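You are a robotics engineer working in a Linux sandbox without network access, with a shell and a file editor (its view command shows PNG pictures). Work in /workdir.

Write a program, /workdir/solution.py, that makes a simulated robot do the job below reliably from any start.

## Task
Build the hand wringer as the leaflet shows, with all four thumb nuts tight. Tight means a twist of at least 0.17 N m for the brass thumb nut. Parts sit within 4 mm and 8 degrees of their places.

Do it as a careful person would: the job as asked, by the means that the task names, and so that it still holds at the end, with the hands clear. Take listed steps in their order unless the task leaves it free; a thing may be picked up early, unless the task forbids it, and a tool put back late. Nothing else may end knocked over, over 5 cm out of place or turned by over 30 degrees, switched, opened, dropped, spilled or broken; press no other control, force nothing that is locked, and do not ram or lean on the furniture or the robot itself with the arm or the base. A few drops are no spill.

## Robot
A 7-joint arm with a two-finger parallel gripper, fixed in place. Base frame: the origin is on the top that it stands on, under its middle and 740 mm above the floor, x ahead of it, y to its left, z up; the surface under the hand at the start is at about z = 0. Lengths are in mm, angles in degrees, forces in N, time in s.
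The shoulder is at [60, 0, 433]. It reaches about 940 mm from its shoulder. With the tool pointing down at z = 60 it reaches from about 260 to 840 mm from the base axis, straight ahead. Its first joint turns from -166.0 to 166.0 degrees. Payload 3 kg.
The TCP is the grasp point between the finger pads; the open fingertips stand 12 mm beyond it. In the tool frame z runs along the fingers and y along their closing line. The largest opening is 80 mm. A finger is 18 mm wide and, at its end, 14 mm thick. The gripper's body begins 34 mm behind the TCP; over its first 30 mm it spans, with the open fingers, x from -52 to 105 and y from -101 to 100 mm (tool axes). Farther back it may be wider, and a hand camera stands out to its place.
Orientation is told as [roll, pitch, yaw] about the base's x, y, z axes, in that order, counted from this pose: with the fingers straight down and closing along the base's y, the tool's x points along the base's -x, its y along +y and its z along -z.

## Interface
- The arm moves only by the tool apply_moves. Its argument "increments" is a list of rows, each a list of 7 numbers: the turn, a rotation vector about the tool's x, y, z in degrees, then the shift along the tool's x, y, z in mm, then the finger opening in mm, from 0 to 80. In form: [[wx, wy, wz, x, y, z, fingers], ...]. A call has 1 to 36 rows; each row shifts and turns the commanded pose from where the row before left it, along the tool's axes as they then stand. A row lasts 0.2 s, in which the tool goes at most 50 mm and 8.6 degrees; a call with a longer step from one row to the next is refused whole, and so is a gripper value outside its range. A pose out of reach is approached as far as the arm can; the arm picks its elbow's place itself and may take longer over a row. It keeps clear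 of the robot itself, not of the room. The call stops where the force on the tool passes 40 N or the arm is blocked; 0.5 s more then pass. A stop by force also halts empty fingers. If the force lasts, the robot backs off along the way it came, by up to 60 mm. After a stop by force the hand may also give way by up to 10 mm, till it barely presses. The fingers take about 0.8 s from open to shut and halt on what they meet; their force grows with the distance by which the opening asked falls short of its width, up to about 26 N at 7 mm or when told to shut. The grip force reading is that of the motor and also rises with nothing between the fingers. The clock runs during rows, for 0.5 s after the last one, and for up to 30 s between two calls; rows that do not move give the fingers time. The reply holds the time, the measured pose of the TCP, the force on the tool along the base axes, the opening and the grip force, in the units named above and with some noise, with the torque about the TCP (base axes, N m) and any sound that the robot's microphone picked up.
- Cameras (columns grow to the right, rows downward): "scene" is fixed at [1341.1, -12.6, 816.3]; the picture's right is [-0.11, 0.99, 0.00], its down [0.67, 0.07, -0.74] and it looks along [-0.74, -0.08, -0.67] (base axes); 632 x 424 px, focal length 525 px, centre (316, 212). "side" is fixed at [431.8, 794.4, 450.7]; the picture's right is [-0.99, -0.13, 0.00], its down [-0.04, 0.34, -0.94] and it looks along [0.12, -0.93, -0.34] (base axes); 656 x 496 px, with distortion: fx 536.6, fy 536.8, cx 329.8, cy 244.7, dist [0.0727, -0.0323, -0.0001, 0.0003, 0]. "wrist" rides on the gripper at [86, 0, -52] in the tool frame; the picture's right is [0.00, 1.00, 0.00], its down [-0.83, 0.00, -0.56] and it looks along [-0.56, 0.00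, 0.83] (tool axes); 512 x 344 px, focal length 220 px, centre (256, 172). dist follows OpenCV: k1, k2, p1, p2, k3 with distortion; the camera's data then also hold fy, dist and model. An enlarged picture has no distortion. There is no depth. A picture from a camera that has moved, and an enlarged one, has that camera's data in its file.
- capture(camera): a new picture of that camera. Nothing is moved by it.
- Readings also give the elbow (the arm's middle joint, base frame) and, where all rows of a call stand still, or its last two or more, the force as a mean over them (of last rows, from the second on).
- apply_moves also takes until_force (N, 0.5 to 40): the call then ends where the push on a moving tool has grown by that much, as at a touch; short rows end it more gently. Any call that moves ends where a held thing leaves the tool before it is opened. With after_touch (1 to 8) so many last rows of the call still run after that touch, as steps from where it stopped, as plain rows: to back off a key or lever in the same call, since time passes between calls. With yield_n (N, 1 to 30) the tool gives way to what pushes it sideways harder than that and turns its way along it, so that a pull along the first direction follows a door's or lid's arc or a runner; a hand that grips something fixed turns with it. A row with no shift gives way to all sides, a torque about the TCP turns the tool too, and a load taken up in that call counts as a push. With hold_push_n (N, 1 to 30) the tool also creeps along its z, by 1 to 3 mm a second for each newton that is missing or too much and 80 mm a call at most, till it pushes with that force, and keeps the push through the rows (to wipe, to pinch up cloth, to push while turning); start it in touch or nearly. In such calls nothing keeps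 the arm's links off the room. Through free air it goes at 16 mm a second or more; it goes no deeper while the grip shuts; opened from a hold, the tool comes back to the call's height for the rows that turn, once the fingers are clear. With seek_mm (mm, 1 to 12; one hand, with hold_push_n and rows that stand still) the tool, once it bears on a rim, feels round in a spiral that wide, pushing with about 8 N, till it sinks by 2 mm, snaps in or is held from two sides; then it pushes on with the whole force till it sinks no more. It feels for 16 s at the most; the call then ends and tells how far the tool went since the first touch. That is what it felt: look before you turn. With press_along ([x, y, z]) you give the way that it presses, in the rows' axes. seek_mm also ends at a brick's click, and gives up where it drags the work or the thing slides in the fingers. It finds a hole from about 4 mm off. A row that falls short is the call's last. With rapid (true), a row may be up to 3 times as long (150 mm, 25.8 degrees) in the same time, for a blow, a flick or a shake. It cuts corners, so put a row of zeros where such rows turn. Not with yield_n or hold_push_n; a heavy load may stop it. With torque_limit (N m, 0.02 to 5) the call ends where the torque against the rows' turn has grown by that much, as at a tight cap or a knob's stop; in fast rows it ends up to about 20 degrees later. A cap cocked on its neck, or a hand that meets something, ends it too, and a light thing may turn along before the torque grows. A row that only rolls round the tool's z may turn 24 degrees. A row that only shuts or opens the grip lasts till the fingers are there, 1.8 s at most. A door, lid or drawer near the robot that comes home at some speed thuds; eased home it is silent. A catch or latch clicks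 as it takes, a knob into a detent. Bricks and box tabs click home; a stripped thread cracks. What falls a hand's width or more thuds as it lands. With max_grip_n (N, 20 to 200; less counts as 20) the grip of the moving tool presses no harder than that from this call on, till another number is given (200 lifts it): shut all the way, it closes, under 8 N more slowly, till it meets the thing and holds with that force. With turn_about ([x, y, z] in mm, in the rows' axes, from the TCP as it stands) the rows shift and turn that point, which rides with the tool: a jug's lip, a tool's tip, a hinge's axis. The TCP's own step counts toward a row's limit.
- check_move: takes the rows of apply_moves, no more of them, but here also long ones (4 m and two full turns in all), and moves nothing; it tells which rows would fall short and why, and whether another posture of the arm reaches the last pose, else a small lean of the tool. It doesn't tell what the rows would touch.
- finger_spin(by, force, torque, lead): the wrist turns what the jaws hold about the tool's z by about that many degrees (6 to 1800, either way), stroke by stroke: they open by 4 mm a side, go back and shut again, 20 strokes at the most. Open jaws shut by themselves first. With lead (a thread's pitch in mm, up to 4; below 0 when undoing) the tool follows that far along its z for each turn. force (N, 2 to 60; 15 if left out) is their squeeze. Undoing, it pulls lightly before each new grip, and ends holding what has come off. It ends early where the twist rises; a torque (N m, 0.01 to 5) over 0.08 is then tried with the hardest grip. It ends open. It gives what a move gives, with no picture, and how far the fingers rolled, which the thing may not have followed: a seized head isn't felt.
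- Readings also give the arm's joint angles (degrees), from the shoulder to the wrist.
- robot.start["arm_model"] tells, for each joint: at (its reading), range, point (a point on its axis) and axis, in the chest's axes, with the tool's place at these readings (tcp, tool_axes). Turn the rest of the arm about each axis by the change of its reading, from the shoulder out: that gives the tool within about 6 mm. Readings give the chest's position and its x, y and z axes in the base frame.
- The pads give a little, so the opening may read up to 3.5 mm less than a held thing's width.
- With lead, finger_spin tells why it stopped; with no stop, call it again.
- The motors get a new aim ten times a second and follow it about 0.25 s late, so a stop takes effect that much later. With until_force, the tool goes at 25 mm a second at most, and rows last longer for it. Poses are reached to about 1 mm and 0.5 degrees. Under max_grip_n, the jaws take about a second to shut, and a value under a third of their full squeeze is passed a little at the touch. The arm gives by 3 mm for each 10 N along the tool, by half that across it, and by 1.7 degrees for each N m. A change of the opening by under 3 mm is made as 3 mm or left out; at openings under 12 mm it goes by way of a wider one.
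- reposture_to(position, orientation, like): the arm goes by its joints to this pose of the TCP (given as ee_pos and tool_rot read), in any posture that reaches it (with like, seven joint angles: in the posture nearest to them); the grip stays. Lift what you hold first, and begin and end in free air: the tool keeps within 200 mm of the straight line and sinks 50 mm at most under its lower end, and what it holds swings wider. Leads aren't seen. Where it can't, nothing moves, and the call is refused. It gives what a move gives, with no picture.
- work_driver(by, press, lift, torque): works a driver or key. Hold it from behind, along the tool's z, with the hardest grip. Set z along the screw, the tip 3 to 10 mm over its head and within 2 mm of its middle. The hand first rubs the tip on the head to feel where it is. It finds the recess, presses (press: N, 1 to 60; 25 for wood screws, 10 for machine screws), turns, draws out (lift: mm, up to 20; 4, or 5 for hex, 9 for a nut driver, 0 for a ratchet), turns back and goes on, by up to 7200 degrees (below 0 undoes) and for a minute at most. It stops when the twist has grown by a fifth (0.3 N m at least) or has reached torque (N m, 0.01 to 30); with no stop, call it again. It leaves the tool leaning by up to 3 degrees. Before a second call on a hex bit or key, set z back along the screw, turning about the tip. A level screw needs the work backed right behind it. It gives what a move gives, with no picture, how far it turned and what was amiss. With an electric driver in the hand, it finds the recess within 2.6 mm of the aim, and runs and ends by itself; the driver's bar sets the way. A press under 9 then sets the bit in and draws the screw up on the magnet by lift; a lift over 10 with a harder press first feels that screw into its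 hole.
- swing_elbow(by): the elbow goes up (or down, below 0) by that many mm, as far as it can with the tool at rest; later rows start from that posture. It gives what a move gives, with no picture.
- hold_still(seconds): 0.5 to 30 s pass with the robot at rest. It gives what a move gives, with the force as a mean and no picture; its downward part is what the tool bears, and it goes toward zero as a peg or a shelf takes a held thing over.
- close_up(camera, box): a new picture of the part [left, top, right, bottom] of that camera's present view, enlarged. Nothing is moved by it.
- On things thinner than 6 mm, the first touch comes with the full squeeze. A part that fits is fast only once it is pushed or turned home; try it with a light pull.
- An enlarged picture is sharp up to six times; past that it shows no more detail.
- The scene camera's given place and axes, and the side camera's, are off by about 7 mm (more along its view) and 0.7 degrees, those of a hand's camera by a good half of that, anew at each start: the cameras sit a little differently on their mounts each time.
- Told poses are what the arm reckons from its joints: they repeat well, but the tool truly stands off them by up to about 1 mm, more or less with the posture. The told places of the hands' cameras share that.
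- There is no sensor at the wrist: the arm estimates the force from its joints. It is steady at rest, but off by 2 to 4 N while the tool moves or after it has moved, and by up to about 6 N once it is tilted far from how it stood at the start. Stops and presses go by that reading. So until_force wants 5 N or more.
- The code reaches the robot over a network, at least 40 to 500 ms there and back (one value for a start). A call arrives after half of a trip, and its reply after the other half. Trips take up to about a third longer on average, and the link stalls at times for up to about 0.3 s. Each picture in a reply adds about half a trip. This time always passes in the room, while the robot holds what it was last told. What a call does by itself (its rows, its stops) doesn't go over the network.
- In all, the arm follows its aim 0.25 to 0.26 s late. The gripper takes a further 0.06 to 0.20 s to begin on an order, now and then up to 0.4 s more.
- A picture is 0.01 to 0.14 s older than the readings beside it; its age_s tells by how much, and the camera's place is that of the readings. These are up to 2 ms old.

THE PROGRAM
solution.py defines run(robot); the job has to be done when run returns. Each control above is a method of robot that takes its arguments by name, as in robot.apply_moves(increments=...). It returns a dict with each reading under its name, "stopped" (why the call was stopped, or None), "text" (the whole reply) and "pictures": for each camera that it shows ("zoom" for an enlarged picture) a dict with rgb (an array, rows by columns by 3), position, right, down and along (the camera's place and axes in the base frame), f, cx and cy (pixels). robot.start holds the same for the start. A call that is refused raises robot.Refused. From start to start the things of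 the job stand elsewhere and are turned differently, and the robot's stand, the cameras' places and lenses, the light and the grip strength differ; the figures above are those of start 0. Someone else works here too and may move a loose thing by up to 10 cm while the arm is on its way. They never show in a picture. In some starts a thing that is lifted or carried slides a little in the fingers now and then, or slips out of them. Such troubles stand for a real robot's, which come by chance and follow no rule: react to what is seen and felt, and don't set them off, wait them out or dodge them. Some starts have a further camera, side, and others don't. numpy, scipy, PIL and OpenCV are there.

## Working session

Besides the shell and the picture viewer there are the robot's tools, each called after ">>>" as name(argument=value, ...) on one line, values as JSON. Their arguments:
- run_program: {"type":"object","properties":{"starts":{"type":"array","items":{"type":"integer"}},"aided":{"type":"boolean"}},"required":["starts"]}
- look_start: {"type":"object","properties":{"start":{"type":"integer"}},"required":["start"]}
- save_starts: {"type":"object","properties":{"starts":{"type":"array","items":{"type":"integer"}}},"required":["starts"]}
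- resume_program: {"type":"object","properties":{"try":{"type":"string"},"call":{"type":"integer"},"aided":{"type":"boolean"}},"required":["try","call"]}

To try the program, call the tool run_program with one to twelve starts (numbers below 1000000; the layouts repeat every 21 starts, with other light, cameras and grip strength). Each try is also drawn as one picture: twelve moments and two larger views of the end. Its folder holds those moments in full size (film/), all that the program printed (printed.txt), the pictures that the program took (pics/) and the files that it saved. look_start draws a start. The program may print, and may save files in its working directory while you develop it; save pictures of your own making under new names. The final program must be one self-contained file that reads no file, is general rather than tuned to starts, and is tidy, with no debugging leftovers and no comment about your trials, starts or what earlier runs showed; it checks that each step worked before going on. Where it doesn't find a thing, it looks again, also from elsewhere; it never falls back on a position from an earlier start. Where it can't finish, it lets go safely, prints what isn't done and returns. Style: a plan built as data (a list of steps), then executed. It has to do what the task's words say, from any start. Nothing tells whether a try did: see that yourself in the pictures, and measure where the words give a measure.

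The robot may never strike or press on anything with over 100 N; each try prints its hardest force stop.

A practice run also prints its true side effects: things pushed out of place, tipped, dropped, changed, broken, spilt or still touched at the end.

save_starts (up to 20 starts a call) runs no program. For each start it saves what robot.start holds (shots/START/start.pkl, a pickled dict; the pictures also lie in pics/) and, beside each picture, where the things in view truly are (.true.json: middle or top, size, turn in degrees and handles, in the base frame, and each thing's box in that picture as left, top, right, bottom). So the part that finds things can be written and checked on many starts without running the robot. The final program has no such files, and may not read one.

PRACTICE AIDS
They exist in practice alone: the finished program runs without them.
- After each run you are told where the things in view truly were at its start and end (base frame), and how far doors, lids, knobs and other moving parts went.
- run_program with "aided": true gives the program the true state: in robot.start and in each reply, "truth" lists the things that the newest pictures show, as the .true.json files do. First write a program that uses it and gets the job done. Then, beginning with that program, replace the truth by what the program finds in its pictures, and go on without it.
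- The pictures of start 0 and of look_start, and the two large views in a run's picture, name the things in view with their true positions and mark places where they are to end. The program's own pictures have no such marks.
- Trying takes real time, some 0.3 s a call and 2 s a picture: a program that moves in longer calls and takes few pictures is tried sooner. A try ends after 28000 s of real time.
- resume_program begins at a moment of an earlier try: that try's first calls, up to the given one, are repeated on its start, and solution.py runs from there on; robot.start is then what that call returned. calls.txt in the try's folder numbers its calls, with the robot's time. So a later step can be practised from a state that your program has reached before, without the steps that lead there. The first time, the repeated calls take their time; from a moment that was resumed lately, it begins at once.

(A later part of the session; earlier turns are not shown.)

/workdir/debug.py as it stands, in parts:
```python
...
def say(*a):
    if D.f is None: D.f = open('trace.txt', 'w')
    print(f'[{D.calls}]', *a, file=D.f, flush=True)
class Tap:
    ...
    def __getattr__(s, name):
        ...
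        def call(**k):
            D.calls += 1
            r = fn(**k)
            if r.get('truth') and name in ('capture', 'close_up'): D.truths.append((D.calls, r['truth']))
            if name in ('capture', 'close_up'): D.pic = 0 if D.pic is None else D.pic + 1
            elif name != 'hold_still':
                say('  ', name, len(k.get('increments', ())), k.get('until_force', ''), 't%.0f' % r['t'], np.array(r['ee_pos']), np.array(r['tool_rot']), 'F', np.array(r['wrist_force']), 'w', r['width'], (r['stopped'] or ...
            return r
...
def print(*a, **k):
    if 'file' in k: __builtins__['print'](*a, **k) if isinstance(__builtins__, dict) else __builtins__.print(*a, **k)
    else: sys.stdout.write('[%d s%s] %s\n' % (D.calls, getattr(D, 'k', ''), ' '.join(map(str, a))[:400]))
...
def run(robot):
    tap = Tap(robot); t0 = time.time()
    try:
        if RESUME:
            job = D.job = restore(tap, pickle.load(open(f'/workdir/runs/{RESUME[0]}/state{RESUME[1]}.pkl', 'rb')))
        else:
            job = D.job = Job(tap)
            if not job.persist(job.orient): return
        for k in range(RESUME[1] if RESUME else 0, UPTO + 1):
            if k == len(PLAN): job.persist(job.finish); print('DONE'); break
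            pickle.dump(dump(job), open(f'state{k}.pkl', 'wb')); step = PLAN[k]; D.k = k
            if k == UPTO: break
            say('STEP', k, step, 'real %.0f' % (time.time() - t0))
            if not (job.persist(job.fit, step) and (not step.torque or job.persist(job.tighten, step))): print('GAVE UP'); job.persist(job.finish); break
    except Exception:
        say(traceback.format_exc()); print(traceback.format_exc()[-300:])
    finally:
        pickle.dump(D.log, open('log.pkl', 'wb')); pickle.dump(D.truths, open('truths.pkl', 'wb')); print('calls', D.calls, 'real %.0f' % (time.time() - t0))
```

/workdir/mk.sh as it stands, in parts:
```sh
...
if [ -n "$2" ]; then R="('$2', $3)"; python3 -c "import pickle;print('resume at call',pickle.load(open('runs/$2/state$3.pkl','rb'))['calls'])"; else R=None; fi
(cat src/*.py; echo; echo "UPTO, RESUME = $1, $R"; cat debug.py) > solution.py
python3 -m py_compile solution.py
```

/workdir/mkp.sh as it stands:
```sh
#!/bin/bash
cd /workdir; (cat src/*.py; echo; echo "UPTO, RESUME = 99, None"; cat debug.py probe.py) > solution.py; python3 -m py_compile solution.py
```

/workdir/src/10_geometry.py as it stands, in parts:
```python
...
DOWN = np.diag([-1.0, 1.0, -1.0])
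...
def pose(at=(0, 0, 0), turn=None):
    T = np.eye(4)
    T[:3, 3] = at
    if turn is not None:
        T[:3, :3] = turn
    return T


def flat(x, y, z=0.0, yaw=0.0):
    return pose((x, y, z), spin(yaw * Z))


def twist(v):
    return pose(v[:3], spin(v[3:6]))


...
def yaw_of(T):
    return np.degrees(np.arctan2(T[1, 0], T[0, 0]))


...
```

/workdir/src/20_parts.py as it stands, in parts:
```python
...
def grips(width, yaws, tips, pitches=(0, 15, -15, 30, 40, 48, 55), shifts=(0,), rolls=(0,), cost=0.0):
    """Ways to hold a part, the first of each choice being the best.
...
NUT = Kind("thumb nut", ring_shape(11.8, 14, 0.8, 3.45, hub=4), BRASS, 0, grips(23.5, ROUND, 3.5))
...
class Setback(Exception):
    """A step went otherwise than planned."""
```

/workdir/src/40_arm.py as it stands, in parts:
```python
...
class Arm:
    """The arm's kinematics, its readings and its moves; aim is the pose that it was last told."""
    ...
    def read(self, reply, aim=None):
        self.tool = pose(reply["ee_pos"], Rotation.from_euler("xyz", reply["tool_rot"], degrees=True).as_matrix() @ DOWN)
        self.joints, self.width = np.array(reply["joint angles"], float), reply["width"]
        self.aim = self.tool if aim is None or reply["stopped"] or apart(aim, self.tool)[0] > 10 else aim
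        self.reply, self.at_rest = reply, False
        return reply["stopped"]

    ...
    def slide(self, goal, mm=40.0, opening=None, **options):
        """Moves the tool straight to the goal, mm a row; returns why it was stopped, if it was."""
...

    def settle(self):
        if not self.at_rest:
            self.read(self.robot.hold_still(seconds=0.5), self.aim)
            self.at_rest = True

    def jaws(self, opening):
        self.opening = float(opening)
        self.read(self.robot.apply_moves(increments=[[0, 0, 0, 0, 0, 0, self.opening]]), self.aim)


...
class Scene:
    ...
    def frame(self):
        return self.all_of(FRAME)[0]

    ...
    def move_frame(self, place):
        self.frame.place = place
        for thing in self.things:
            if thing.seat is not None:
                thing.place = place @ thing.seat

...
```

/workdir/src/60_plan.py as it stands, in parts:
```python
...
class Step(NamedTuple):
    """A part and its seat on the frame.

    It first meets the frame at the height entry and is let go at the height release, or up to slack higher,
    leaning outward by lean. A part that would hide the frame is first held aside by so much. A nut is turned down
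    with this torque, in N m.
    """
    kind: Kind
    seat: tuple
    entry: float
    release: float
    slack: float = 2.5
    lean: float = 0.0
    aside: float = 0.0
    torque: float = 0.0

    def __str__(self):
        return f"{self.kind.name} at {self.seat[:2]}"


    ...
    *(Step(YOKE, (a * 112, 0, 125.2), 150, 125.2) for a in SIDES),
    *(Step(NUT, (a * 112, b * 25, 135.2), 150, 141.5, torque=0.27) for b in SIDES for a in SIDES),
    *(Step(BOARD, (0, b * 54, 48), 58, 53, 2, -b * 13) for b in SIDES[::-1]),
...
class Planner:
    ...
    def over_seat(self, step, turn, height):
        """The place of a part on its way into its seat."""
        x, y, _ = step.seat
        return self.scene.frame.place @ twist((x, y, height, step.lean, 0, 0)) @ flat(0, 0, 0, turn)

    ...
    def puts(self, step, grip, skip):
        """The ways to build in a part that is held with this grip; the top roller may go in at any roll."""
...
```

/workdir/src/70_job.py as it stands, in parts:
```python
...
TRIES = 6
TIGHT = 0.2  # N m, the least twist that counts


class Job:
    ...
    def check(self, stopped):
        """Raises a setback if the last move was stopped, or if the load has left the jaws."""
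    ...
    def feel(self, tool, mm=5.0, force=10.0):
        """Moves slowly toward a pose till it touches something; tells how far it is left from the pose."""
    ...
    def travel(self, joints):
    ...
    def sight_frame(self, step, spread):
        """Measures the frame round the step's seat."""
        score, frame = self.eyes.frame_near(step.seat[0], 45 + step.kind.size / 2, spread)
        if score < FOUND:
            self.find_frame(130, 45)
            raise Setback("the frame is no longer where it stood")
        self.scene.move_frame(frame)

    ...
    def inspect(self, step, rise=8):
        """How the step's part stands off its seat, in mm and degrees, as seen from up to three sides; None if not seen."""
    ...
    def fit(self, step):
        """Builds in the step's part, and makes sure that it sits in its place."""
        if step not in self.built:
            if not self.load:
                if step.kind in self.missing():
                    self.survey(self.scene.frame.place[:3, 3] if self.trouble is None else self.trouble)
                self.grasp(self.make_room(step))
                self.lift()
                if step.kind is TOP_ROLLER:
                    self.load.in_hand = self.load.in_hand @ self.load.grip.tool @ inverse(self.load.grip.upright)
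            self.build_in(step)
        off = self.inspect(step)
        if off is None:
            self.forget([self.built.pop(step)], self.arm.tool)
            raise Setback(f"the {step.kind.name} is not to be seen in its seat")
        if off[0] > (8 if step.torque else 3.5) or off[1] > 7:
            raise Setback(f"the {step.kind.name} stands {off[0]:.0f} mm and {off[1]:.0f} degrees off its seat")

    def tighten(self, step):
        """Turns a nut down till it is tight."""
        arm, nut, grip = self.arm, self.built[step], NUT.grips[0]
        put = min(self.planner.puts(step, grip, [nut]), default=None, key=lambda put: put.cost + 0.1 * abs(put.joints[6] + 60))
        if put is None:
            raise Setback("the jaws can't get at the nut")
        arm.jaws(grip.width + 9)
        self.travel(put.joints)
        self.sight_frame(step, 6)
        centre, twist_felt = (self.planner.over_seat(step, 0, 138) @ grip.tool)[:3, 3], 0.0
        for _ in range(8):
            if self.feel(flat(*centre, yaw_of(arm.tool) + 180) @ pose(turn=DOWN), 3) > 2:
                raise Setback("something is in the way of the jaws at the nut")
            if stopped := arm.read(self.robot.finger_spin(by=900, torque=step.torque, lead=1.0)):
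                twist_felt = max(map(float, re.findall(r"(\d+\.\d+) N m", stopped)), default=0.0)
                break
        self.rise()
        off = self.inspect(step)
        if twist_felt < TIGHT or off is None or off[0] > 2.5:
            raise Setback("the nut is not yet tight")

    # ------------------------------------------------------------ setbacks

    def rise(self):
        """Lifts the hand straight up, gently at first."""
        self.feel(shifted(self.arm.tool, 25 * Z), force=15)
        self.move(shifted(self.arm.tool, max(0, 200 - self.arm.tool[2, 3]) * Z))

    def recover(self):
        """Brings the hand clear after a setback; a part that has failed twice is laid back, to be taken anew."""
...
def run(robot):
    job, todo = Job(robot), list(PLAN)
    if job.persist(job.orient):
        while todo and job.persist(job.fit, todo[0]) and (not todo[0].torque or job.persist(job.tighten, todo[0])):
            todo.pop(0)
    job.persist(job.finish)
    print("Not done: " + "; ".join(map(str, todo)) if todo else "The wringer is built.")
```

>>> resume_program(try="025_start0", call=420, aided=true)

```text
start 0: the program crashed; ended at 726 s after 42 calls; force stops 0; side effects: none; picture: runs/029_start0/film.png
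truly, at the start (base frame, mm): wringer frame middle [528.0, -207.0, 75.0], turned 136.0 degrees; drip tray middle [248.0, 60.0, 7.0], turned -115.0 degrees; crank roller middle [790.0, -441.0, 40.0], turned -113.0 degrees; top roller middle [735.0, -387.0, 40.0], turned -113.0 degrees; lower block middle [543.0, 64.0, 7.0], turned 124.0 degrees; upper block middle [551.0, -76.0, 11.0], turned 141.0 degrees; rubber buffer middle [460.0, 1.0, 8.0], turned 165.0 degrees; cheek yoke middle [404.0, -39.0, 5.0], turned -140.0 degrees; feed board middle [765.0, -137.0, 5.0], turned 134.0 degrees; lower block middle [498.0, 98.0, 7.0], turned 161.0 degrees; upper block middle [423.0, 21.0, 11.0], turned 136.0 degrees; rubber buffer middle [457.0, 137.0, 8.0], turned 136.0 degrees; cheek yoke middle [362.0, -58.0, 5.0], turned -129.0 degrees; feed board middle [702.0, -166.0, 5.0], turned 137.0 degrees; brass thumb nut middle [345.0, -117.0, 7.0], turned 149.0 degrees; brass thumb nut middle [283.0, -34.0, 7.0], turned 125.0 degrees
truly, at the end (base frame, mm): wringer frame middle [528.0, -207.0, 75.0], turned 136.0 degrees; drip tray middle [528.0, -207.0, 17.0], turned 136.0 degrees; crank roller middle [507.0, -187.0, 46.0], turned 136.0 degrees; top roller middle [528.0, -207.0, 82.0], turned 136.0 degrees; lower block middle [608.0, -286.0, 27.0], turned 136.0 degrees; upper block middle [448.0, -129.0, 105.0], turned -44.0 degrees; rubber buffer middle [448.0, -129.0, 115.0], turned 166.0 degrees; cheek yoke middle [448.0, -129.0, 130.0], turned -44.0 degrees; feed board middle [765.0, -137.0, 5.0], turned 134.0 degrees; upper block middle [608.0, -286.0, 105.0], turned 136.0 degrees; rubber buffer middle [608.0, -287.0, 115.0], turned 168.0 degrees; cheek yoke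 middle [609.0, -286.0, 130.0], turned -44.0 degrees; feed board middle [702.0, -166.0, 5.0], turned 137.0 degrees; brass thumb nut middle [345.0, -117.0, 7.0], turned 149.0 degrees; brass thumb nut middle [283.0, -34.0, 7.0], turned 125.0 degrees; brass thumb nut middle [625.0, -268.0, 148.0], turned 157.0 degrees
Traceback (most recent call last):
  File "solution.py", line 1965, in run
    show('on')
    ~~~~^^^^^^
  File "solution.py", line 1964, in show
    r = tap.capture(camera='scene'); print(tag, [(t['centre'], t['yaw']) for t in r['truth'] if 'nut' in t['name'] and t['centre'][2] > 50], 'yaw', r['tool_rot'][2], 'j7', r['joint angles'][6], 't', r['t'])
                                                                                                                                                    ~^^^^^^^^^^^^
KeyError: 'tool_rot'
```

```bash
cd /workdir; tail -4 runs/029_start0/calls.txt; tail -5 runs/029_start0/trace.txt | cut -c1-200; cat > probe.py <<'E'
def run(robot):
    tap = Tap(robot)
    a = Arm.__new__(Arm); a.robot = tap; a.opening = 32.5; a.read(tap.hold_still(seconds=0.5))
    def show(tag):
        r = tap.capture(camera='scene'); q = a.reply
        print(tag, [(t['centre'][2], t['yaw']) for t in r['truth'] if 'nut' in t['name'] and t['centre'][2] > 50], 'yaw', q['tool_rot'][2], 'j7', q['joint angles'][6], 't', q['t'], q['wrist_torque'][2], q.get('fingers rolled'), q.get('strokes'), q['stopped'])
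    show('on')
    centre = np.array([*a.tool[:2, 3], 153.5])
    for by in (900, 900):
        a.slide(flat(*centre, yaw_of(a.tool) + 180) @ pose(turn=DOWN), 3, until_force=10)
        a.read(tap.finger_spin(by=by, lead=1.0)); show('spun')
E
./mkp.sh
```

```text
459 723.9 s reposture_to
460 725.0 s hold_still
461 725.2 s close_up
462 725.9 s capture
[457] fit 12 thumb nut pic 10 score 0.80 at [ 626.84 -267.03  141.11] yaw -14.4 d [-0.22 -0.08  1.68] [0.36 0.79 0.  ] 0.1s
[457] inspect thumb nut at (-112, -25) [3.77 0.87]
[458]    apply_moves 1  t722 [ 633.7 -243.6  215.8] [ 0.  20.  64.8] F [ 1.2 -0.3  0.9] w 33.0   
[459]    reposture_to 0  t724 [ 626.7 -267.8  180.8] [ 0.  -0.2 30.5] F [1.6 0.6 0.6] w 33.0   
[461] fit 13 frame pic 11 score 0.73 at [ 530.34 -206.03    0.53] yaw 135.5 d [-0.22 -0.98  0.53] [-0.05 -0.02 -0.07] 0.4s
```

>>> resume_program(try="029_start0", call=461, aided=true)

```text
start 0: the program ran to its end; ended at 843 s after 8 calls; force stops 0; side effects: none; picture: runs/030_start0/film.png
truly, at the start (base frame, mm): wringer frame middle [528.0, -207.0, 75.0], turned 136.0 degrees; drip tray middle [248.0, 60.0, 7.0], turned -115.0 degrees; crank roller middle [790.0, -441.0, 40.0], turned -113.0 degrees; top roller middle [735.0, -387.0, 40.0], turned -113.0 degrees; lower block middle [543.0, 64.0, 7.0], turned 124.0 degrees; upper block middle [551.0, -76.0, 11.0], turned 141.0 degrees; rubber buffer middle [460.0, 1.0, 8.0], turned 165.0 degrees; cheek yoke middle [404.0, -39.0, 5.0], turned -140.0 degrees; feed board middle [765.0, -137.0, 5.0], turned 134.0 degrees; lower block middle [498.0, 98.0, 7.0], turned 161.0 degrees; upper block middle [423.0, 21.0, 11.0], turned 136.0 degrees; rubber buffer middle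 [457.0, 137.0, 8.0], turned 136.0 degrees; cheek yoke middle [362.0, -58.0, 5.0], turned -129.0 degrees; feed board middle [702.0, -166.0, 5.0], turned 137.0 degrees; brass thumb nut middle [345.0, -117.0, 7.0], turned 149.0 degrees; brass thumb nut middle [283.0, -34.0, 7.0], turned 125.0 degrees
truly, at the end (base frame, mm): wringer frame middle [528.0, -207.0, 75.0], turned 136.0 degrees; drip tray middle [528.0, -207.0, 17.0], turned 135.0 degrees; crank roller middle [507.0, -187.0, 46.0], turned 136.0 degrees; top roller middle [528.0, -207.0, 82.0], turned 136.0 degrees; lower block middle [608.0, -286.0, 27.0], turned 136.0 degrees; upper block middle [448.0, -129.0, 105.0], turned -44.0 degrees; rubber buffer middle [448.0, -129.0, 115.0], turned 166.0 degrees; cheek yoke middle [448.0, -129.0, 130.0], turned -44.0 degrees; feed board middle [765.0, -137.0, 5.0], turned 134.0 degrees; lower block middle [447.0, -129.0, 27.0], turned 136.0 degrees; upper block middle [608.0, -286.0, 105.0], turned 136.0 degrees; rubber buffer middle [608.0, -287.0, 115.0], turned 168.0 degrees; cheek yoke middle [609.0, -286.0, 130.0], turned -44.0 degrees; feed board middle [702.0, -166.0, 5.0], turned 137.0 degrees; brass thumb nut middle [345.0, -117.0, 7.0], turned 149.0 degrees; brass thumb nut middle [283.0, -34.0, 7.0], turned 125.0 degrees
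[2 s] on [(148.0, 157.0)] yaw 30.7 j7 -55.7 t 726.4 -0.13 None None None
[5 s] spun [(145.0, -25.0)] yaw -149.7 j7 102.7 t 781.6 -0.33 900.0 6 None
[8 s] spun [(143.0, 151.0)] yaw -150.4 j7 104.2 t 843.0 -0.08 900.0 6 None
```

```bash
cd /workdir; cat > probe.py <<'E'
def run(robot):
    tap = Tap(robot); out=[]
    a = Arm.__new__(Arm); a.robot = tap; a.opening = 34; a.read(tap.hold_still(seconds=0.5))
    def show(tag):
        r = tap.capture(camera='scene'); q = a.reply
        n=[t['yaw'] for t in r['truth'] if 'nut' in t['name'] and t['centre'][2] > 50]
        f=[t['yaw'] for t in r['truth'] if 'frame' in t['name']]
        say(tag, 'nut', n, 'frame', f, 'yaw', q['tool_rot'], 'j7', q['joint angles'][6], 'T', q['wrist_torque'], 'F', q['wrist_force'], q['gripper_force'], q['width'], q['stopped'])
    def rows(r, **k): a.read(tap.apply_moves(increments=r, **k))
    centre = np.array([627.0,-267.3, 153.0])
    a.slide(flat(*centre, yaw_of(a.tool) + 180) @ pose(turn=DOWN), 3, until_force=10)
    for n in (12, 10):
        rows([[0,0,0,0,0,0,34]])
        rows([[0,0,-24,0,0,0,34]]*n+[[0,0,0,0,0,0,34]]*2); show('SHOW back')
        rows([[0,0,0,0,0,0,0]]); rows([[0,0,0,0,0,0,0]]*3); show('SHOW shut')
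        for k in range(n):
            rows([[0,0,10,0,0,0.03,0]]*2+[[0,0,0,0,0,0,0]]*3); show('SHOW turn')
E
./mkp.sh
```

```text
(no output)
```

>>> resume_program(try="030_start0", call=469, aided=true)

```text
start 0: the program ran to its end; ended at 901 s after 58 calls; force stops 0; side effects: wr nut2 is still touched; picture: runs/031_start0/film.png
truly, at the start (base frame, mm): wringer frame middle [528.0, -207.0, 75.0], turned 136.0 degrees; drip tray middle [248.0, 60.0, 7.0], turned -115.0 degrees; crank roller middle [790.0, -441.0, 40.0], turned -113.0 degrees; top roller middle [735.0, -387.0, 40.0], turned -113.0 degrees; lower block middle [543.0, 64.0, 7.0], turned 124.0 degrees; upper block middle [551.0, -76.0, 11.0], turned 141.0 degrees; rubber buffer middle [460.0, 1.0, 8.0], turned 165.0 degrees; cheek yoke middle [404.0, -39.0, 5.0], turned -140.0 degrees; feed board middle [765.0, -137.0, 5.0], turned 134.0 degrees; lower block middle [498.0, 98.0, 7.0], turned 161.0 degrees; upper block middle [423.0, 21.0, 11.0], turned 136.0 degrees; rubber buffer middle [457.0, 137.0, 8.0], turned 136.0 degrees; cheek yoke middle [362.0, -58.0, 5.0], turned -129.0 degrees; feed board middle [702.0, -166.0, 5.0], turned 137.0 degrees; brass thumb nut middle [345.0, -117.0, 7.0], turned 149.0 degrees; brass thumb nut middle [283.0, -34.0, 7.0], turned 125.0 degrees
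truly, at the end (base frame, mm): wringer frame middle [528.0, -207.0, 75.0], turned 136.0 degrees; drip tray middle [528.0, -207.0, 17.0], turned 135.0 degrees; crank roller middle [507.0, -187.0, 46.0], turned 136.0 degrees; top roller middle [528.0, -207.0, 82.0], turned 136.0 degrees; lower block middle [608.0, -286.0, 27.0], turned 136.0 degrees; upper block middle [448.0, -129.0, 105.0], turned -44.0 degrees; rubber buffer middle [448.0, -129.0, 115.0], turned 166.0 degrees; cheek yoke middle [448.0, -129.0, 130.0], turned -45.0 degrees; feed board middle [765.0, -137.0, 5.0], turned 134.0 degrees; upper block middle [608.0, -286.0, 105.0], turned 136.0 degrees; rubber buffer middle [608.0, -287.0, 115.0], turned 168.0 degrees; cheek yoke middle [609.0, -286.0, 130.0], turned -44.0 degrees; feed board middle [702.0, -166.0, 5.0], turned 137.0 degrees; brass thumb nut middle [345.0, -117.0, 7.0], turned 149.0 degrees; brass thumb nut middle [283.0, -34.0, 7.0], turned 125.0 degrees; brass thumb nut middle [625.0, -268.0, 142.0], turned 149.0 degrees
```

```bash
cd /workdir; grep SHOW runs/031_start0/trace.txt | cut -c1-200
```

```text
[5] SHOW back nut [151.0] frame [136.0] yaw [0.2, 0.1, 137.7] j7 -145.8 T [0.06, 0.35, -0.21] F [0.9, -0.3, 0.0] 0.0 32.9 None
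[8] SHOW shut nut [151.0] frame [136.0] yaw [0.2, 0.1, 137.6] j7 -145.9 T [-0.02, 0.31, -0.18] F [-1.8, -1.7, 0.2] 25.9 23.2 None
[10] SHOW turn nut [130.0] frame [136.0] yaw [0.3, 0.1, 117.5] j7 -128.3 T [0.17, 0.17, -0.18] F [-1.9, -2.5, 2.0] 26.3 23.2 None
[12] SHOW turn nut [111.0] frame [136.0] yaw [0.1, 0.2, 97.7] j7 -111.1 T [-0.03, 0.26, -0.14] F [-0.8, -3.2, 0.7] 25.9 23.2 None
[14] SHOW turn nut [90.0] frame [136.0] yaw [0.1, 0.2, 77.6] j7 -93.5 T [0.12, 0.26, -0.27] F [-1.8, -2.9, 2.0] 25.7 23.2 None
[16] SHOW turn nut [71.0] frame [136.0] yaw [0.1, 0.3, 57.7] j7 -76.3 T [0.08, 0.31, -0.16] F [-1.4, -3.1, 1.3] 25.9 23.2 None
[18] SHOW turn nut [51.0] frame [136.0] yaw [0.0, 0.1, 37.7] j7 -59.1 T [0.15, 0.24, -0.15] F [-2.3, -2.0, 2.3] 26.1 23.2 None
[20] SHOW turn nut [30.0] frame [136.0] yaw [0.0, 0.2, 17.6] j7 -41.8 T [0.32, 0.26, -0.14] F [-3.4, -2.0, 2.4] 26.5 23.2 None
[22] SHOW turn nut [11.0] frame [136.0] yaw [-0.1, 0.2, -2.2] j7 -24.6 T [0.1, 0.27, -0.05] F [-2.7, -1.0, 2.6] 26.4 23.2 None
[24] SHOW turn nut [-10.0] frame [136.0] yaw [-0.1, 0.0, -22.4] j7 -7.3 T [-0.02, 0.19, -0.2] F [-1.8, -0.2, 1.2] 25.8 23.2 None
[26] SHOW turn nut [-29.0] frame [136.0] yaw [-0.1, 0.1, -42.2] j7 9.8 T [0.04, 0.3, -0.06] F [-0.9, 1.9, 1.1] 26.0 23.2 None
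[28] SHOW turn nut [-49.0] frame [136.0] yaw [-0.1, 0.2, -62.2] j7 27.1 T [0.27, 0.28, -0.25] F [-2.2, 1.2, -0.7] 25.6 23.2 None
[30] SHOW turn nut [-70.0] frame [136.0] yaw [-0.2, 0.1, -82.3] j7 44.6 T [0.14, 0.23, -0.03] F [-3.0, 1.6, -0.2] 26.2 23.2 None
[32] SHOW turn nut [-90.0] frame [136.0] yaw [-0.1, -0.1, -102.4] j7 62.2 T [-0.13, 0.12, -0.15] F [-2.7, 1.6, 1.1] 26.7 23.2 None
[35] SHOW back nut [-90.0] frame [136.0] yaw [0.2, 0.1, 137.8] j7 -145.9 T [-0.03, 0.28, -0.2] F [0.9, 0.2, 0.3] 0.0 34.2 None
[38] SHOW shut nut [-90.0] frame [136.0] yaw [0.3, 0.1, 137.7] j7 -145.9 T [-0.08, 0.31, -0.17] F [-1.1, -1.3, 0.5] 27.0 23.2 None
[40] SHOW turn nut [-110.0] frame [136.0] yaw [0.1, 0.3, 117.7] j7 -128.4 T [0.01, 0.5, -0.26] F [-1.4, -2.7, 1.4] 25.7 23.2 None
[42] SHOW turn nut [-130.0] frame [136.0] yaw [0.1, 0.3, 97.7] j7 -110.9 T [-0.05, 0.28, -0.21] F [-1.1, -3.1, 1.5] 25.6 23.2 None
[44] SHOW turn nut [-150.0] frame [136.0] yaw [0.1, 0.3, 77.7] j7 -93.5 T [0.14, 0.38, 0.04] F [-0.6, -3.6, 1.8] 26.1 23.2 None
[46] SHOW turn nut [-170.0] frame [136.0] yaw [-0.1, 0.2, 57.7] j7 -76.3 T [0.09, 0.38, -0.06] F [-1.1, -3.8, 1.5] 25.8 23.2 None
[48] SHOW turn nut [170.0] frame [136.0] yaw [-0.1, 0.3, 37.6] j7 -58.9 T [0.07, 0.11, -0.08] F [-2.9, -1.9, 2.0] 26.1 23.2 None
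[50] SHOW turn nut [157.0] frame [136.0] yaw [-0.1, 0.0, 17.6] j7 -41.7 T [0.24, 0.41, -0.19] F [2.7, -2.1, 1.2] 26.2 23.1 None
[52] SHOW turn nut [151.0] frame [136.0] yaw [0.0, -0.1, -2.1] j7 -24.9 T [0.05, 0.04, 0.13] F [1.3, -1.0, 1.6] 25.9 22.7 None
[54] SHOW turn nut [150.0] frame [136.0] yaw [0.0, -0.1, -22.3] j7 -7.4 T [0.31, 0.18, -0.25] F [0.2, -1.4, 0.6] 25.8 22.9 None
[56] SHOW turn nut [150.0] frame [136.0] yaw [0.0, -0.2, -42.1] j7 9.7 T [-0.13, 0.5, 0.16] F [1.4, 0.6, 1.1] 26.5 23.1 None
[58] SHOW turn nut [149.0] frame [136.0] yaw [-0.1, -0.2, -62.4] j7 27.3 T [-0.03, 0.14, -0.2] F [-2.6, -0.7, 1.1] 26.3 22.7 None
```

```bash
cd /workdir; python3 - <<'E'
def sub(f,a,b,n=1):
    s=open(f).read(); assert s.count(a)>=1,(f,a); assert n!=1 or s.count(a)==1,(f,a,s.count(a)); open(f,'w').write(s.replace(a,b))
def cut(f,a,b,new):
    s=open(f).read(); i=s.index(a); j=s.index(b,i); open(f,'w').write(s[:i]+new+s[j:])
J,Ey,P,A,Pa='src/70_job.py','src/50_eyes.py','src/60_plan.py','src/40_arm.py','src/20_parts.py'
sub(P,'''A part that would hide the frame is first held aside by so much. A nut is turned down
    with this torque, in N m.
''','''A part that would hide the frame is first held aside by so much. A nut is then turned
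    down its thread, which is so many mm long.
''')
sub(P,"    torque: float = 0.0\n","    thread: float = 0.0\n")
sub(P,"Step(NUT, (a * 112, b * 25, 135.2), 150, 141.5, torque=0.27)","Step(NUT, (a * 112, b * 25, 141.2), 150, 141.5, thread=6)")
sub(A,'''    def settle(self):''','''    def roll(self, *strokes):
        """Rolls the tool about its z, for each stroke by so many degrees with the jaws at its opening."""
        rows = []
        for degrees, self.opening in strokes:
            count, still = int(abs(degrees) / 23.5) + 1, [0, 0, 0, 0, 0, 0, self.opening]
            rows += [still] + [[0, 0, degrees / count, 0, 0, 0, self.opening]] * count + [still] * 2
        return self.read(self.robot.apply_moves(increments=rows), self.aim @ flat(0, 0, 0, sum(s[0] for s in strokes)))

    def settle(self):''')
cut(J,"    def tighten(self, step):","    # ------------------------------------------------------------ setbacks",'''    def tighten(self, step):
        """Runs a nut down its thread till the pads slip on it, and tries its twist."""
        arm, nut, grip = self.arm, self.built[step], NUT.grips[0]
        put = min(self.planner.puts(step, grip, [nut]), default=None, key=lambda put: put.cost + 0.1 * abs(put.joints[6] + 60))
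        if put is None:
            raise Setback("the jaws can't get at the nut")
        opening = grip.width + 10
        arm.jaws(opening)
        self.travel(put.joints)
        self.sight_frame(step, 6)
        if self.feel(self.planner.over_seat(step, put.turn, step.seat[2] - step.thread / 2) @ grip.tool, 3) > 2:
            raise Setback("something is in the way of the jaws at the nut")
        self.check(arm.roll((arm.low[6] + 20 - arm.joints[6], opening)))
        for _ in range(int((360 * step.thread / LEAD + 120) / STROKE) + 1):
            self.check(arm.roll((STROKE, 0), (-STROKE, opening)))
        self.check(arm.roll((STROKE / 3, opening)))
        stopped = arm.read(self.robot.finger_spin(by=720, torque=TWIST, lead=LEAD)) or ""
        felt = TWIST if "torque asked" in stopped else max(map(float, re.findall(r"(\\d+\\.\\d+) N m", stopped)), default=0)
        nut.seat[2, 3] = step.seat[2] - step.thread
        self.scene.move_frame(self.scene.frame.place)
        self.rise()
        off = self.inspect(step)
        if felt < TIGHT or off is None or off[0] > 2.5:
            raise Setback("the nut is not yet tight")

''')
sub(J,'''TIGHT = 0.2  # N m, the least twist that counts
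''','''TWIST, TIGHT = 0.23, 0.18  # N m: the twist that a nut is tried with, and the least that counts
LEAD, STROKE = 1.0, 290.0
''')
sub(J,"if off[0] > (8 if step.torque else 3.5) or off[1] > 7:","if off[0] > 3.5 or off[1] > 7:")
sub(J,"not todo[0].torque","not todo[0].thread")
sub('debug.py',"not step.torque","not step.thread")
sub('debug.py',"'w', r['width'],","'w', r['width'], 'g', r['gripper_force'],")
E
./mk.sh 17
```

```text
(no output)
```

>>> run_program(starts=[1,2,3,4,5,6,19,0], aided=true)

```text
start 1: the program ran to its end; ended at 572 s after 347 calls; force stops 0; side effects: none; picture: runs/032_start1/film.png
truly, at the start (base frame, mm): wringer frame middle [524.0, 206.0, 75.0], turned 178.0 degrees; drip tray middle [133.0, 321.0, 7.0], turned -83.0 degrees; crank roller middle [839.0, 275.0, 40.0], turned -94.0 degrees; top roller middle [769.0, 309.0, 40.0], turned -94.0 degrees; lower block middle [372.0, 423.0, 7.0], turned 178.0 degrees; upper block middle [311.0, 328.0, 11.0], turned 160.0 degrees; rubber buffer middle [199.0, 303.0, 8.0], turned 154.0 degrees; cheek yoke middle [250.0, 257.0, 5.0], turned -93.0 degrees; feed board middle [580.0, 412.0, 5.0], turned -179.0 degrees; lower block middle [312.0, 385.0, 7.0], turned 156.0 degrees; upper block middle [262.0, 323.0, 11.0], turned -171.0 degrees; rubber buffer middle [223.0, 345.0, 8.0], turned 177.0 degrees; cheek yoke middle [335.0, 193.0, 5.0], turned -91.0 degrees; feed board middle [602.0, 336.0, 5.0], turned -178.0 degrees; brass thumb nut middle [374.0, 57.0, 7.0], turned 180.0 degrees; brass thumb nut middle [228.0, 173.0, 7.0], turned 168.0 degrees
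truly, at the end (base frame, mm): wringer frame middle [524.0, 206.0, 75.0], turned 178.0 degrees; drip tray middle [524.0, 205.0, 17.0], turned 178.0 degrees; crank roller middle [839.0, 275.0, 40.0], turned -94.0 degrees; top roller middle [769.0, 309.0, 40.0], turned -94.0 degrees; lower block middle [372.0, 423.0, 7.0], turned 178.0 degrees; upper block middle [311.0, 328.0, 11.0], turned 160.0 degrees; rubber buffer middle [199.0, 303.0, 8.0], turned 154.0 degrees; cheek yoke middle [250.0, 257.0, 5.0], turned -93.0 degrees; feed board middle [580.0, 412.0, 5.0], turned -179.0 degrees; lower block middle [312.0, 385.0, 7.0], turned 156.0 degrees; upper block middle [262.0, 323.0, 11.0], turned -171.0 degrees; rubber buffer middle [223.0, 345.0, 8.0], turned 177.0 degrees; cheek yoke middle [335.0, 193.0, 5.0], turned -91.0 degrees; feed board middle [602.0, 336.0, 5.0], turned -178.0 degrees; brass thumb nut middle [374.0, 57.0, 7.0], turned 180.0 degrees; brass thumb nut middle [228.0, 173.0, 7.0], turned 168.0 degrees
[74 s0] Setback: the drip tray has slipped out of the jaws.
[131 s0] Setback: the arm can't get at the drip tray.
[187 s0] Setback: the arm can't get at the drip tray.
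[241 s0] Setback: the arm can't get at the drip tray.
[295 s0] Setback: the arm can't get at the drip tray.
[346 s0] Setback: the arm can't get at the drip tray.
[346 s0] GAVE UP
[347 s0] calls 347 real 516

start 2: the program ran to its end; ended at 1411 s after 751 calls; force stops 0; side effects: none; picture: runs/032_start2/film.png
truly, at the start (base frame, mm): wringer frame middle [476.0, 167.0, 75.0], turned -173.0 degrees; drip tray middle [76.0, 277.0, 7.0], turned -106.0 degrees; crank roller middle [789.0, 153.0, 40.0], turned -75.0 degrees; top roller middle [712.0, 162.0, 40.0], turned -75.0 degrees; lower block middle [343.0, 387.0, 7.0], turned -158.0 degrees; upper block middle [286.0, 319.0, 11.0], turned -161.0 degrees; rubber buffer middle [272.0, 391.0, 8.0], turned 178.0 degrees; cheek yoke middle [267.0, 217.0, 5.0], turned -80.0 degrees; feed board middle [521.0, 372.0, 5.0], turned -172.0 degrees; lower block middle [219.0, 388.0, 7.0], turned 175.0 degrees; upper block middle [229.0, 295.0, 11.0], turned -156.0 degrees; rubber buffer middle [176.0, 351.0, 8.0], turned 177.0 degrees; cheek yoke middle [222.0, 156.0, 5.0], turned -102.0 degrees; feed board middle [550.0, 299.0, 5.0], turned 180.0 degrees; brass thumb nut middle [290.0, 75.0, 7.0], turned -165.0 degrees; brass thumb nut middle [191.0, 213.0, 7.0], turned 165.0 degrees
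truly, at the end (base frame, mm): wringer frame middle [475.0, 167.0, 75.0], turned -173.0 degrees; drip tray middle [475.0, 168.0, 17.0], turned -173.0 degrees; crank roller middle [446.0, 164.0, 46.0], turned -173.0 degrees; top roller middle [475.0, 168.0, 82.0], turned 7.0 degrees; lower block middle [586.0, 182.0, 27.0], turned -172.0 degrees; upper block middle [586.0, 182.0, 105.0], turned -173.0 degrees; rubber buffer middle [586.0, 181.0, 115.0], turned -159.0 degrees; cheek yoke middle [586.0, 181.0, 130.0], turned 8.0 degrees; feed board middle [525.0, 373.0, 5.0], turned -172.0 degrees; lower block middle [364.0, 153.0, 27.0], turned -173.0 degrees; upper block middle [364.0, 153.0, 105.0], turned -173.0 degrees; rubber buffer middle [364.0, 152.0, 115.0], turned 125.0 degrees; cheek yoke middle [363.0, 152.0, 130.0], turned 7.0 degrees; feed board middle [550.0, 299.0, 5.0], turned 180.0 degrees; brass thumb nut middle [367.0, 128.0, 142.0], turned -86.0 degrees; brass thumb nut middle [589.0, 157.0, 142.0], turned 85.0 degrees
[596 s14] Setback: the nut is not yet tight.
[642 s15] Setback: the frame is no longer where it stood.
[656 s15] Setback: the frame is no longer where it stood.
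[686 s15] Setback: the frame is no longer where it stood.
[700 s15] Setback: the frame is no longer where it stood.
[730 s15] Setback: the frame is no longer where it stood.
[744 s15] Setback: the frame is no longer where it stood.
[744 s15] GAVE UP
[751 s15] calls 751 real 2077

start 3: the program ran to its end; ended at 2449 s after 925 calls; force stops 0; side effects: none; picture: runs/032_start3/film.png
truly, at the start (base frame, mm): wringer frame middle [472.0, 164.0, 75.0], turned 176.0 degrees; drip tray middle [98.0, 281.0, 7.0], turned -79.0 degrees; crank roller middle [798.0, 149.0, 40.0], turned -79.0 degrees; top roller middle [722.0, 163.0, 40.0], turned -79.0 degrees; lower block middle [309.0, 334.0, 7.0], turned -169.0 degrees; upper block middle [305.0, 261.0, 11.0], turned -169.0 degrees; rubber buffer middle [190.0, 383.0, 8.0], turned 180.0 degrees; cheek yoke middle [221.0, 210.0, 5.0], turned -89.0 degrees; feed board middle [559.0, 384.0, 5.0], turned -178.0 degrees; lower block middle [248.0, 353.0, 7.0], turned -161.0 degrees; upper block middle [220.0, 294.0, 11.0], turned 157.0 degrees; rubber buffer middle [173.0, 273.0, 8.0], turned -180.0 degrees; cheek yoke middle [216.0, 152.0, 5.0], turned -81.0 degrees; feed board middle [568.0, 309.0, 5.0], turned 170.0 degrees; brass thumb nut middle [298.0, 173.0, 7.0], turned 157.0 degrees; brass thumb nut middle [271.0, 58.0, 7.0], turned -170.0 degrees
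truly, at the end (base frame, mm): wringer frame middle [471.0, 164.0, 75.0], turned 176.0 degrees; drip tray middle [471.0, 164.0, 17.0], turned -4.0 degrees; crank roller middle [443.0, 166.0, 46.0], turned 176.0 degrees; top roller middle [470.0, 164.0, 82.0], turned -4.0 degrees; lower block middle [583.0, 155.0, 27.0], turned 176.0 degrees; upper block middle [359.0, 172.0, 105.0], turned 176.0 degrees; rubber buffer middle [583.0, 155.0, 115.0], turned -170.0 degrees; cheek yoke middle [583.0, 156.0, 130.0], turned -4.0 degrees; feed board middle [562.0, 389.0, 5.0], turned -178.0 degrees; lower block middle [360.0, 172.0, 27.0], turned 176.0 degrees; upper block middle [583.0, 155.0, 105.0], turned 176.0 degrees; rubber buffer middle [359.0, 172.0, 115.0], turned -109.0 degrees; cheek yoke middle [360.0, 173.0, 130.0], turned -4.0 degrees; feed board middle [568.0, 309.0, 5.0], turned 170.0 degrees; brass thumb nut middle [581.0, 131.0, 142.0], turned 55.0 degrees; brass thumb nut middle [357.0, 147.0, 142.0], turned 147.0 degrees
[98 s0] Setback: the drip tray doesn't go into its seat.
[115 s0] Setback: the drip tray doesn't go into its seat.
[148 s0] Setback: the drip tray doesn't go into its seat.
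[164 s0] Setback: the drip tray doesn't go into its seat.
[379 s6] Setback: the upper block is no longer where it lay.
[632 s12] Setback: the nut is not yet tight.
[655 s12] Setback: the nut is not yet tight.
[678 s12] Setback: the nut is not yet tight.
[701 s12] Setback: the nut is not yet tight.
[843 s15] Setback: the frame is no longer where it stood.
[851 s15] Setback: the frame is no longer where it stood.
[874 s15] Setback: the frame is no longer where it stood.
[882 s15] Setback: the frame is no longer where it stood.
[911 s15] Setback: the frame is no longer where it stood.
[919 s15] Setback: the frame is no longer where it stood.
[919 s15] GAVE UP
[925 s15] calls 925 real 3382

start 4: the program ran to its end; ended at 1700 s after 801 calls; force stops 0; side effects: none; picture: runs/032_start4/film.png
truly, at the start (base frame, mm): wringer frame middle [496.0, -270.0, 75.0], turned 142.0 degrees; drip tray middle [214.0, 83.0, 7.0], turned -133.0 degrees; crank roller middle [706.0, -459.0, 40.0], turned -143.0 degrees; top roller middle [686.0, -384.0, 40.0], turned -143.0 degrees; lower block middle [476.0, 58.0, 7.0], turned 111.0 degrees; upper block middle [415.0, 21.0, 11.0], turned 120.0 degrees; rubber buffer middle [339.0, 130.0, 8.0], turned 148.0 degrees; cheek yoke middle [363.0, -40.0, 5.0], turned -138.0 degrees; feed board middle [687.0, -143.0, 5.0], turned 134.0 degrees; lower block middle [291.0, 55.0, 7.0], turned 142.0 degrees; upper block middle [392.0, 92.0, 11.0], turned 141.0 degrees; rubber buffer middle [316.0, 8.0, 8.0], turned 147.0 degrees; cheek yoke middle [306.0, -62.0, 5.0], turned -167.0 degrees; feed board middle [603.0, -183.0, 5.0], turned 131.0 degrees; brass thumb nut middle [279.0, -144.0, 7.0], turned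 112.0 degrees; brass thumb nut middle [258.0, -202.0, 7.0], turned 106.0 degrees
truly, at the end (base frame, mm): wringer frame middle [495.0, -268.0, 75.0], turned 142.0 degrees; drip tray middle [496.0, -268.0, 17.0], turned 142.0 degrees; crank roller middle [473.0, -250.0, 46.0], turned 142.0 degrees; top roller middle [496.0, -268.0, 82.0], turned 142.0 degrees; lower block middle [583.0, -338.0, 27.0], turned 142.0 degrees; upper block middle [407.0, -198.0, 105.0], turned 142.0 degrees; rubber buffer middle [583.0, -338.0, 115.0], turned 126.0 degrees; cheek yoke middle [584.0, -337.0, 130.0], turned 142.0 degrees; feed board middle [689.0, -144.0, 5.0], turned 134.0 degrees; lower block middle [407.0, -199.0, 27.0], turned 142.0 degrees; upper block middle [583.0, -338.0, 105.0], turned 142.0 degrees; rubber buffer middle [407.0, -199.0, 115.0], turned -118.0 degrees; cheek yoke middle [408.0, -199.0, 130.0], turned -38.0 degrees; feed board middle [604.0, -182.0, 5.0], turned 131.0 degrees; brass thumb nut middle [568.0, -357.0, 142.0], turned 60.0 degrees; brass thumb nut middle [392.0, -218.0, 142.0], turned 97.0 degrees
[521 s12] Setback: the nut is not yet tight.
[544 s12] Setback: the nut is not yet tight.
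[693 s15] Setback: the frame is no longer where it stood.
[707 s15] Setback: the frame is no longer where it stood.
[737 s15] Setback: the frame is no longer where it stood.
[751 s15] Setback: the frame is no longer where it stood.
[781 s15] Setback: the frame is no longer where it stood.
[795 s15] Setback: the frame is no longer where it stood.
[795 s15] GAVE UP
[801 s15] calls 801 real 2500

start 5: the program ran to its end; ended at 527 s after 390 calls; force stops 0; side effects: none; picture: runs/032_start5/film.png
truly, at the start (base frame, mm): wringer frame middle [530.0, -250.0, 75.0], turned 122.0 degrees; drip tray middle [244.0, 76.0, 7.0], turned -115.0 degrees; crank roller middle [807.0, -414.0, 40.0], turned -133.0 degrees; top roller middle [774.0, -344.0, 40.0], turned -133.0 degrees; lower block middle [584.0, 26.0, 7.0], turned 126.0 degrees; upper block middle [536.0, 38.0, 11.0], turned 136.0 degrees; rubber buffer middle [471.0, -3.0, 8.0], turned 161.0 degrees; cheek yoke middle [394.0, -5.0, 5.0], turned -133.0 degrees; feed board middle [743.0, -162.0, 5.0], turned 131.0 degrees; lower block middle [514.0, 95.0, 7.0], turned 128.0 degrees; upper block middle [459.0, -60.0, 11.0], turned 143.0 degrees; rubber buffer middle [452.0, 41.0, 8.0], turned 105.0 degrees; cheek yoke middle [347.0, -35.0, 5.0], turned -106.0 degrees; feed board middle [700.0, -210.0, 5.0], turned 134.0 degrees; brass thumb nut middle [348.0, -136.0, 7.0], turned 170.0 degrees; brass thumb nut middle [267.0, -85.0, 7.0], turned 141.0 degrees
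truly, at the end (base frame, mm): wringer frame middle [530.0, -250.0, 75.0], turned 122.0 degrees; drip tray middle [720.0, -194.0, 16.0], turned -47.0 degrees; crank roller middle [807.0, -414.0, 40.0], turned -133.0 degrees; top roller middle [774.0, -344.0, 40.0], turned -133.0 degrees; lower block middle [584.0, 26.0, 7.0], turned 126.0 degrees; upper block middle [536.0, 38.0, 11.0], turned 136.0 degrees; rubber buffer middle [471.0, -3.0, 8.0], turned 161.0 degrees; cheek yoke middle [394.0, -5.0, 5.0], turned -133.0 degrees; feed board middle [749.0, -157.0, 5.0], turned 133.0 degrees; lower block middle [514.0, 95.0, 7.0], turned 128.0 degrees; upper block middle [459.0, -60.0, 11.0], turned 143.0 degrees; rubber buffer middle [452.0, 41.0, 8.0], turned 105.0 degrees; cheek yoke middle [347.0, -35.0, 5.0], turned -106.0 degrees; feed board middle [700.0, -210.0, 5.0], turned 134.0 degrees; brass thumb nut middle [348.0, -136.0, 7.0], turned 170.0 degrees; brass thumb nut middle [267.0, -85.0, 7.0], turned 141.0 degrees
[97 s0] Setback: the drip tray has slipped out of the jaws.
[154 s0] Setback: the arm can't get at the drip tray.
[212 s0] Setback: the arm can't get at the drip tray.
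[268 s0] Setback: the arm can't get at the drip tray.
[328 s0] Setback: the arm can't get at the drip tray.
[389 s0] Setback: the arm can't get at the drip tray.
[389 s0] GAVE UP
[390 s0] calls 390 real 533

start 6: the program ran to its end; ended at 741 s after 389 calls; force stops 0; side effects: none; picture: runs/032_start6/film.png
truly, at the start (base frame, mm): wringer frame middle [517.0, -85.0, 75.0], turned -179.0 degrees; drip tray middle [180.0, -123.0, 7.0], turned -80.0 degrees; crank roller middle [881.0, -106.0, 40.0], turned -99.0 degrees; top roller middle [815.0, -67.0, 40.0], turned -99.0 degrees; lower block middle [386.0, 32.0, 7.0], turned -163.0 degrees; upper block middle [441.0, 137.0, 11.0], turned 178.0 degrees; rubber buffer middle [181.0, 22.0, 8.0], turned 169.0 degrees; cheek yoke middle [317.0, -29.0, 5.0], turned -61.0 degrees; feed board middle [603.0, 114.0, 5.0], turned 174.0 degrees; lower block middle [335.0, 129.0, 7.0], turned 170.0 degrees; upper block middle [275.0, 94.0, 11.0], turned 175.0 degrees; rubber buffer middle [281.0, 24.0, 8.0], turned 174.0 degrees; cheek yoke middle [295.0, -94.0, 5.0], turned -100.0 degrees; feed board middle [640.0, 41.0, 5.0], turned -174.0 degrees; brass thumb nut middle [345.0, -267.0, 7.0], turned 168.0 degrees; brass thumb nut middle [263.0, -171.0, 7.0], turned 156.0 degrees
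truly, at the end (base frame, mm): wringer frame middle [517.0, -85.0, 75.0], turned -179.0 degrees; drip tray middle [518.0, -84.0, 17.0], turned 1.0 degrees; crank roller middle [489.0, -85.0, 46.0], turned -179.0 degrees; top roller middle [518.0, -85.0, 82.0], turned -179.0 degrees; lower block middle [629.0, -83.0, 27.0], turned -180.0 degrees; upper block middle [630.0, -83.0, 105.0], turned -179.0 degrees; rubber buffer middle [181.0, 22.0, 8.0], turned 169.0 degrees; cheek yoke middle [317.0, -29.0, 5.0], turned -61.0 degrees; feed board middle [603.0, 114.0, 5.0], turned 174.0 degrees; lower block middle [405.0, -87.0, 27.0], turned -179.0 degrees; upper block middle [406.0, -87.0, 105.0], turned -179.0 degrees; rubber buffer middle [630.0, -83.0, 115.0], turned 54.0 degrees; cheek yoke middle [310.0, -193.0, 5.0], turned -44.0 degrees; feed board middle [640.0, 41.0, 5.0], turned -174.0 degrees; brass thumb nut middle [345.0, -267.0, 7.0], turned 168.0 degrees; brass thumb nut middle [263.0, -171.0, 7.0], turned 156.0 degrees
[112 s1] Setback: the lower block has slipped out of the jaws.
[383 s8] Setback: the arm can't get at the rubber buffer.
[384 s8] Setback: the arm can't get at the rubber buffer.
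[385 s8] Setback: the arm can't get at the rubber buffer.
[386 s8] Setback: the arm can't get at the rubber buffer.
[387 s8] Setback: the arm can't get at the rubber buffer.
[388 s8] Setback: the arm can't get at the rubber buffer.
[388 s8] GAVE UP
[389 s8] calls 389 real 785

start 19: the program ran to its end; ended at 2360 s after 856 calls; force stops 0; side effects: none; picture: runs/032_start19/film.png
truly, at the start (base frame, mm): wringer frame middle [571.0, 215.0, 75.0], turned 170.0 degrees; drip tray middle [115.0, 286.0, 7.0], turned -114.0 degrees; crank roller middle [851.0, 256.0, 40.0], turned -84.0 degrees; top roller middle [776.0, 277.0, 40.0], turned -84.0 degrees; lower block middle [371.0, 283.0, 7.0], turned -164.0 degrees; upper block middle [372.0, 389.0, 11.0], turned 177.0 degrees; rubber buffer middle [260.0, 342.0, 8.0], turned 150.0 degrees; cheek yoke middle [270.0, 271.0, 5.0], turned -108.0 degrees; feed board middle [564.0, 425.0, 5.0], turned -176.0 degrees; lower block middle [271.0, 406.0, 7.0], turned -149.0 degrees; upper block middle [310.0, 330.0, 11.0], turned 165.0 degrees; rubber buffer middle [210.0, 336.0, 8.0], turned -146.0 degrees; cheek yoke middle [256.0, 219.0, 5.0], turned -85.0 degrees; feed board middle [602.0, 355.0, 5.0], turned -177.0 degrees; brass thumb nut middle [331.0, 147.0, 7.0], turned 177.0 degrees; brass thumb nut middle [210.0, 177.0, 7.0], turned 166.0 degrees
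truly, at the end (base frame, mm): wringer frame middle [570.0, 215.0, 75.0], turned 170.0 degrees; drip tray middle [569.0, 214.0, 17.0], turned -11.0 degrees; crank roller middle [542.0, 219.0, 46.0], turned 169.0 degrees; top roller middle [569.0, 215.0, 82.0], turned 169.0 degrees; lower block middle [460.0, 235.0, 27.0], turned 169.0 degrees; upper block middle [459.0, 235.0, 105.0], turned 170.0 degrees; rubber buffer middle [459.0, 234.0, 115.0], turned 111.0 degrees; cheek yoke middle [680.0, 194.0, 130.0], turned 170.0 degrees; feed board middle [564.0, 424.0, 5.0], turned -176.0 degrees; lower block middle [680.0, 194.0, 27.0], turned 170.0 degrees; upper block middle [680.0, 194.0, 105.0], turned 170.0 degrees; rubber buffer middle [680.0, 194.0, 115.0], turned 159.0 degrees; cheek yoke middle [460.0, 235.0, 130.0], turned -11.0 degrees; feed board middle [603.0, 355.0, 5.0], turned -177.0 degrees; brass thumb nut middle [676.0, 170.0, 142.0], turned 89.0 degrees; brass thumb nut middle [455.0, 210.0, 142.0], turned 118.0 degrees
[465 s11] Setback: the nut is not yet tight.
[641 s14] Setback: the nut is not yet tight.
[664 s14] Setback: the nut is not yet tight.
[687 s14] Setback: the nut is not yet tight.
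[710 s14] Setback: the nut is not yet tight.
[756 s15] Setback: the frame is no longer where it stood.
[770 s15] Setback: the frame is no longer where it stood.
[799 s15] Setback: the frame is no longer where it stood.
[807 s15] Setback: the frame is no longer where it stood.
[836 s15] Setback: the frame is no longer where it stood.
[850 s15] Setback: the frame is no longer where it stood.
[850 s15] GAVE UP
[856 s15] calls 856 real 3474

start 0: the program ran to its end; ended at 1692 s after 780 calls; force stops 0; side effects: none; picture: runs/032_start0/film.png
truly, at the start (base frame, mm): wringer frame middle [528.0, -207.0, 75.0], turned 136.0 degrees; drip tray middle [248.0, 60.0, 7.0], turned -115.0 degrees; crank roller middle [790.0, -441.0, 40.0], turned -113.0 degrees; top roller middle [735.0, -387.0, 40.0], turned -113.0 degrees; lower block middle [543.0, 64.0, 7.0], turned 124.0 degrees; upper block middle [551.0, -76.0, 11.0], turned 141.0 degrees; rubber buffer middle [460.0, 1.0, 8.0], turned 165.0 degrees; cheek yoke middle [404.0, -39.0, 5.0], turned -140.0 degrees; feed board middle [765.0, -137.0, 5.0], turned 134.0 degrees; lower block middle [498.0, 98.0, 7.0], turned 161.0 degrees; upper block middle [423.0, 21.0, 11.0], turned 136.0 degrees; rubber buffer middle [457.0, 137.0, 8.0], turned 136.0 degrees; cheek yoke middle [362.0, -58.0, 5.0], turned -129.0 degrees; feed board middle [702.0, -166.0, 5.0], turned 137.0 degrees; brass thumb nut middle [345.0, -117.0, 7.0], turned 149.0 degrees; brass thumb nut middle [283.0, -34.0, 7.0], turned 125.0 degrees
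truly, at the end (base frame, mm): wringer frame middle [527.0, -207.0, 75.0], turned 135.0 degrees; drip tray middle [527.0, -207.0, 17.0], turned 136.0 degrees; crank roller middle [507.0, -187.0, 46.0], turned 135.0 degrees; top roller middle [527.0, -207.0, 82.0], turned 135.0 degrees; lower block middle [607.0, -286.0, 27.0], turned 135.0 degrees; upper block middle [448.0, -128.0, 105.0], turned -45.0 degrees; rubber buffer middle [447.0, -129.0, 115.0], turned 167.0 degrees; cheek yoke middle [448.0, -128.0, 130.0], turned -44.0 degrees; feed board middle [768.0, -138.0, 5.0], turned 134.0 degrees; lower block middle [447.0, -128.0, 27.0], turned 135.0 degrees; upper block middle [607.0, -286.0, 105.0], turned 135.0 degrees; rubber buffer middle [607.0, -286.0, 115.0], turned 169.0 degrees; cheek yoke middle [608.0, -286.0, 130.0], turned -45.0 degrees; feed board middle [703.0, -166.0, 5.0], turned 137.0 degrees; brass thumb nut middle [589.0, -304.0, 142.0], turned 137.0 degrees; brass thumb nut middle [430.0, -146.0, 142.0], turned 69.0 degrees
[523 s12] Setback: the nut is not yet tight.
[671 s15] Setback: the frame is no longer where it stood.
[686 s15] Setback: the frame is no longer where it stood.
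[715 s15] Setback: the frame is no longer where it stood.
[730 s15] Setback: the frame is no longer where it stood.
[759 s15] Setback: the frame is no longer where it stood.
[773 s15] Setback: the frame is no longer where it stood.
[773 s15] GAVE UP
[780 s15] calls 780 real 2498
```

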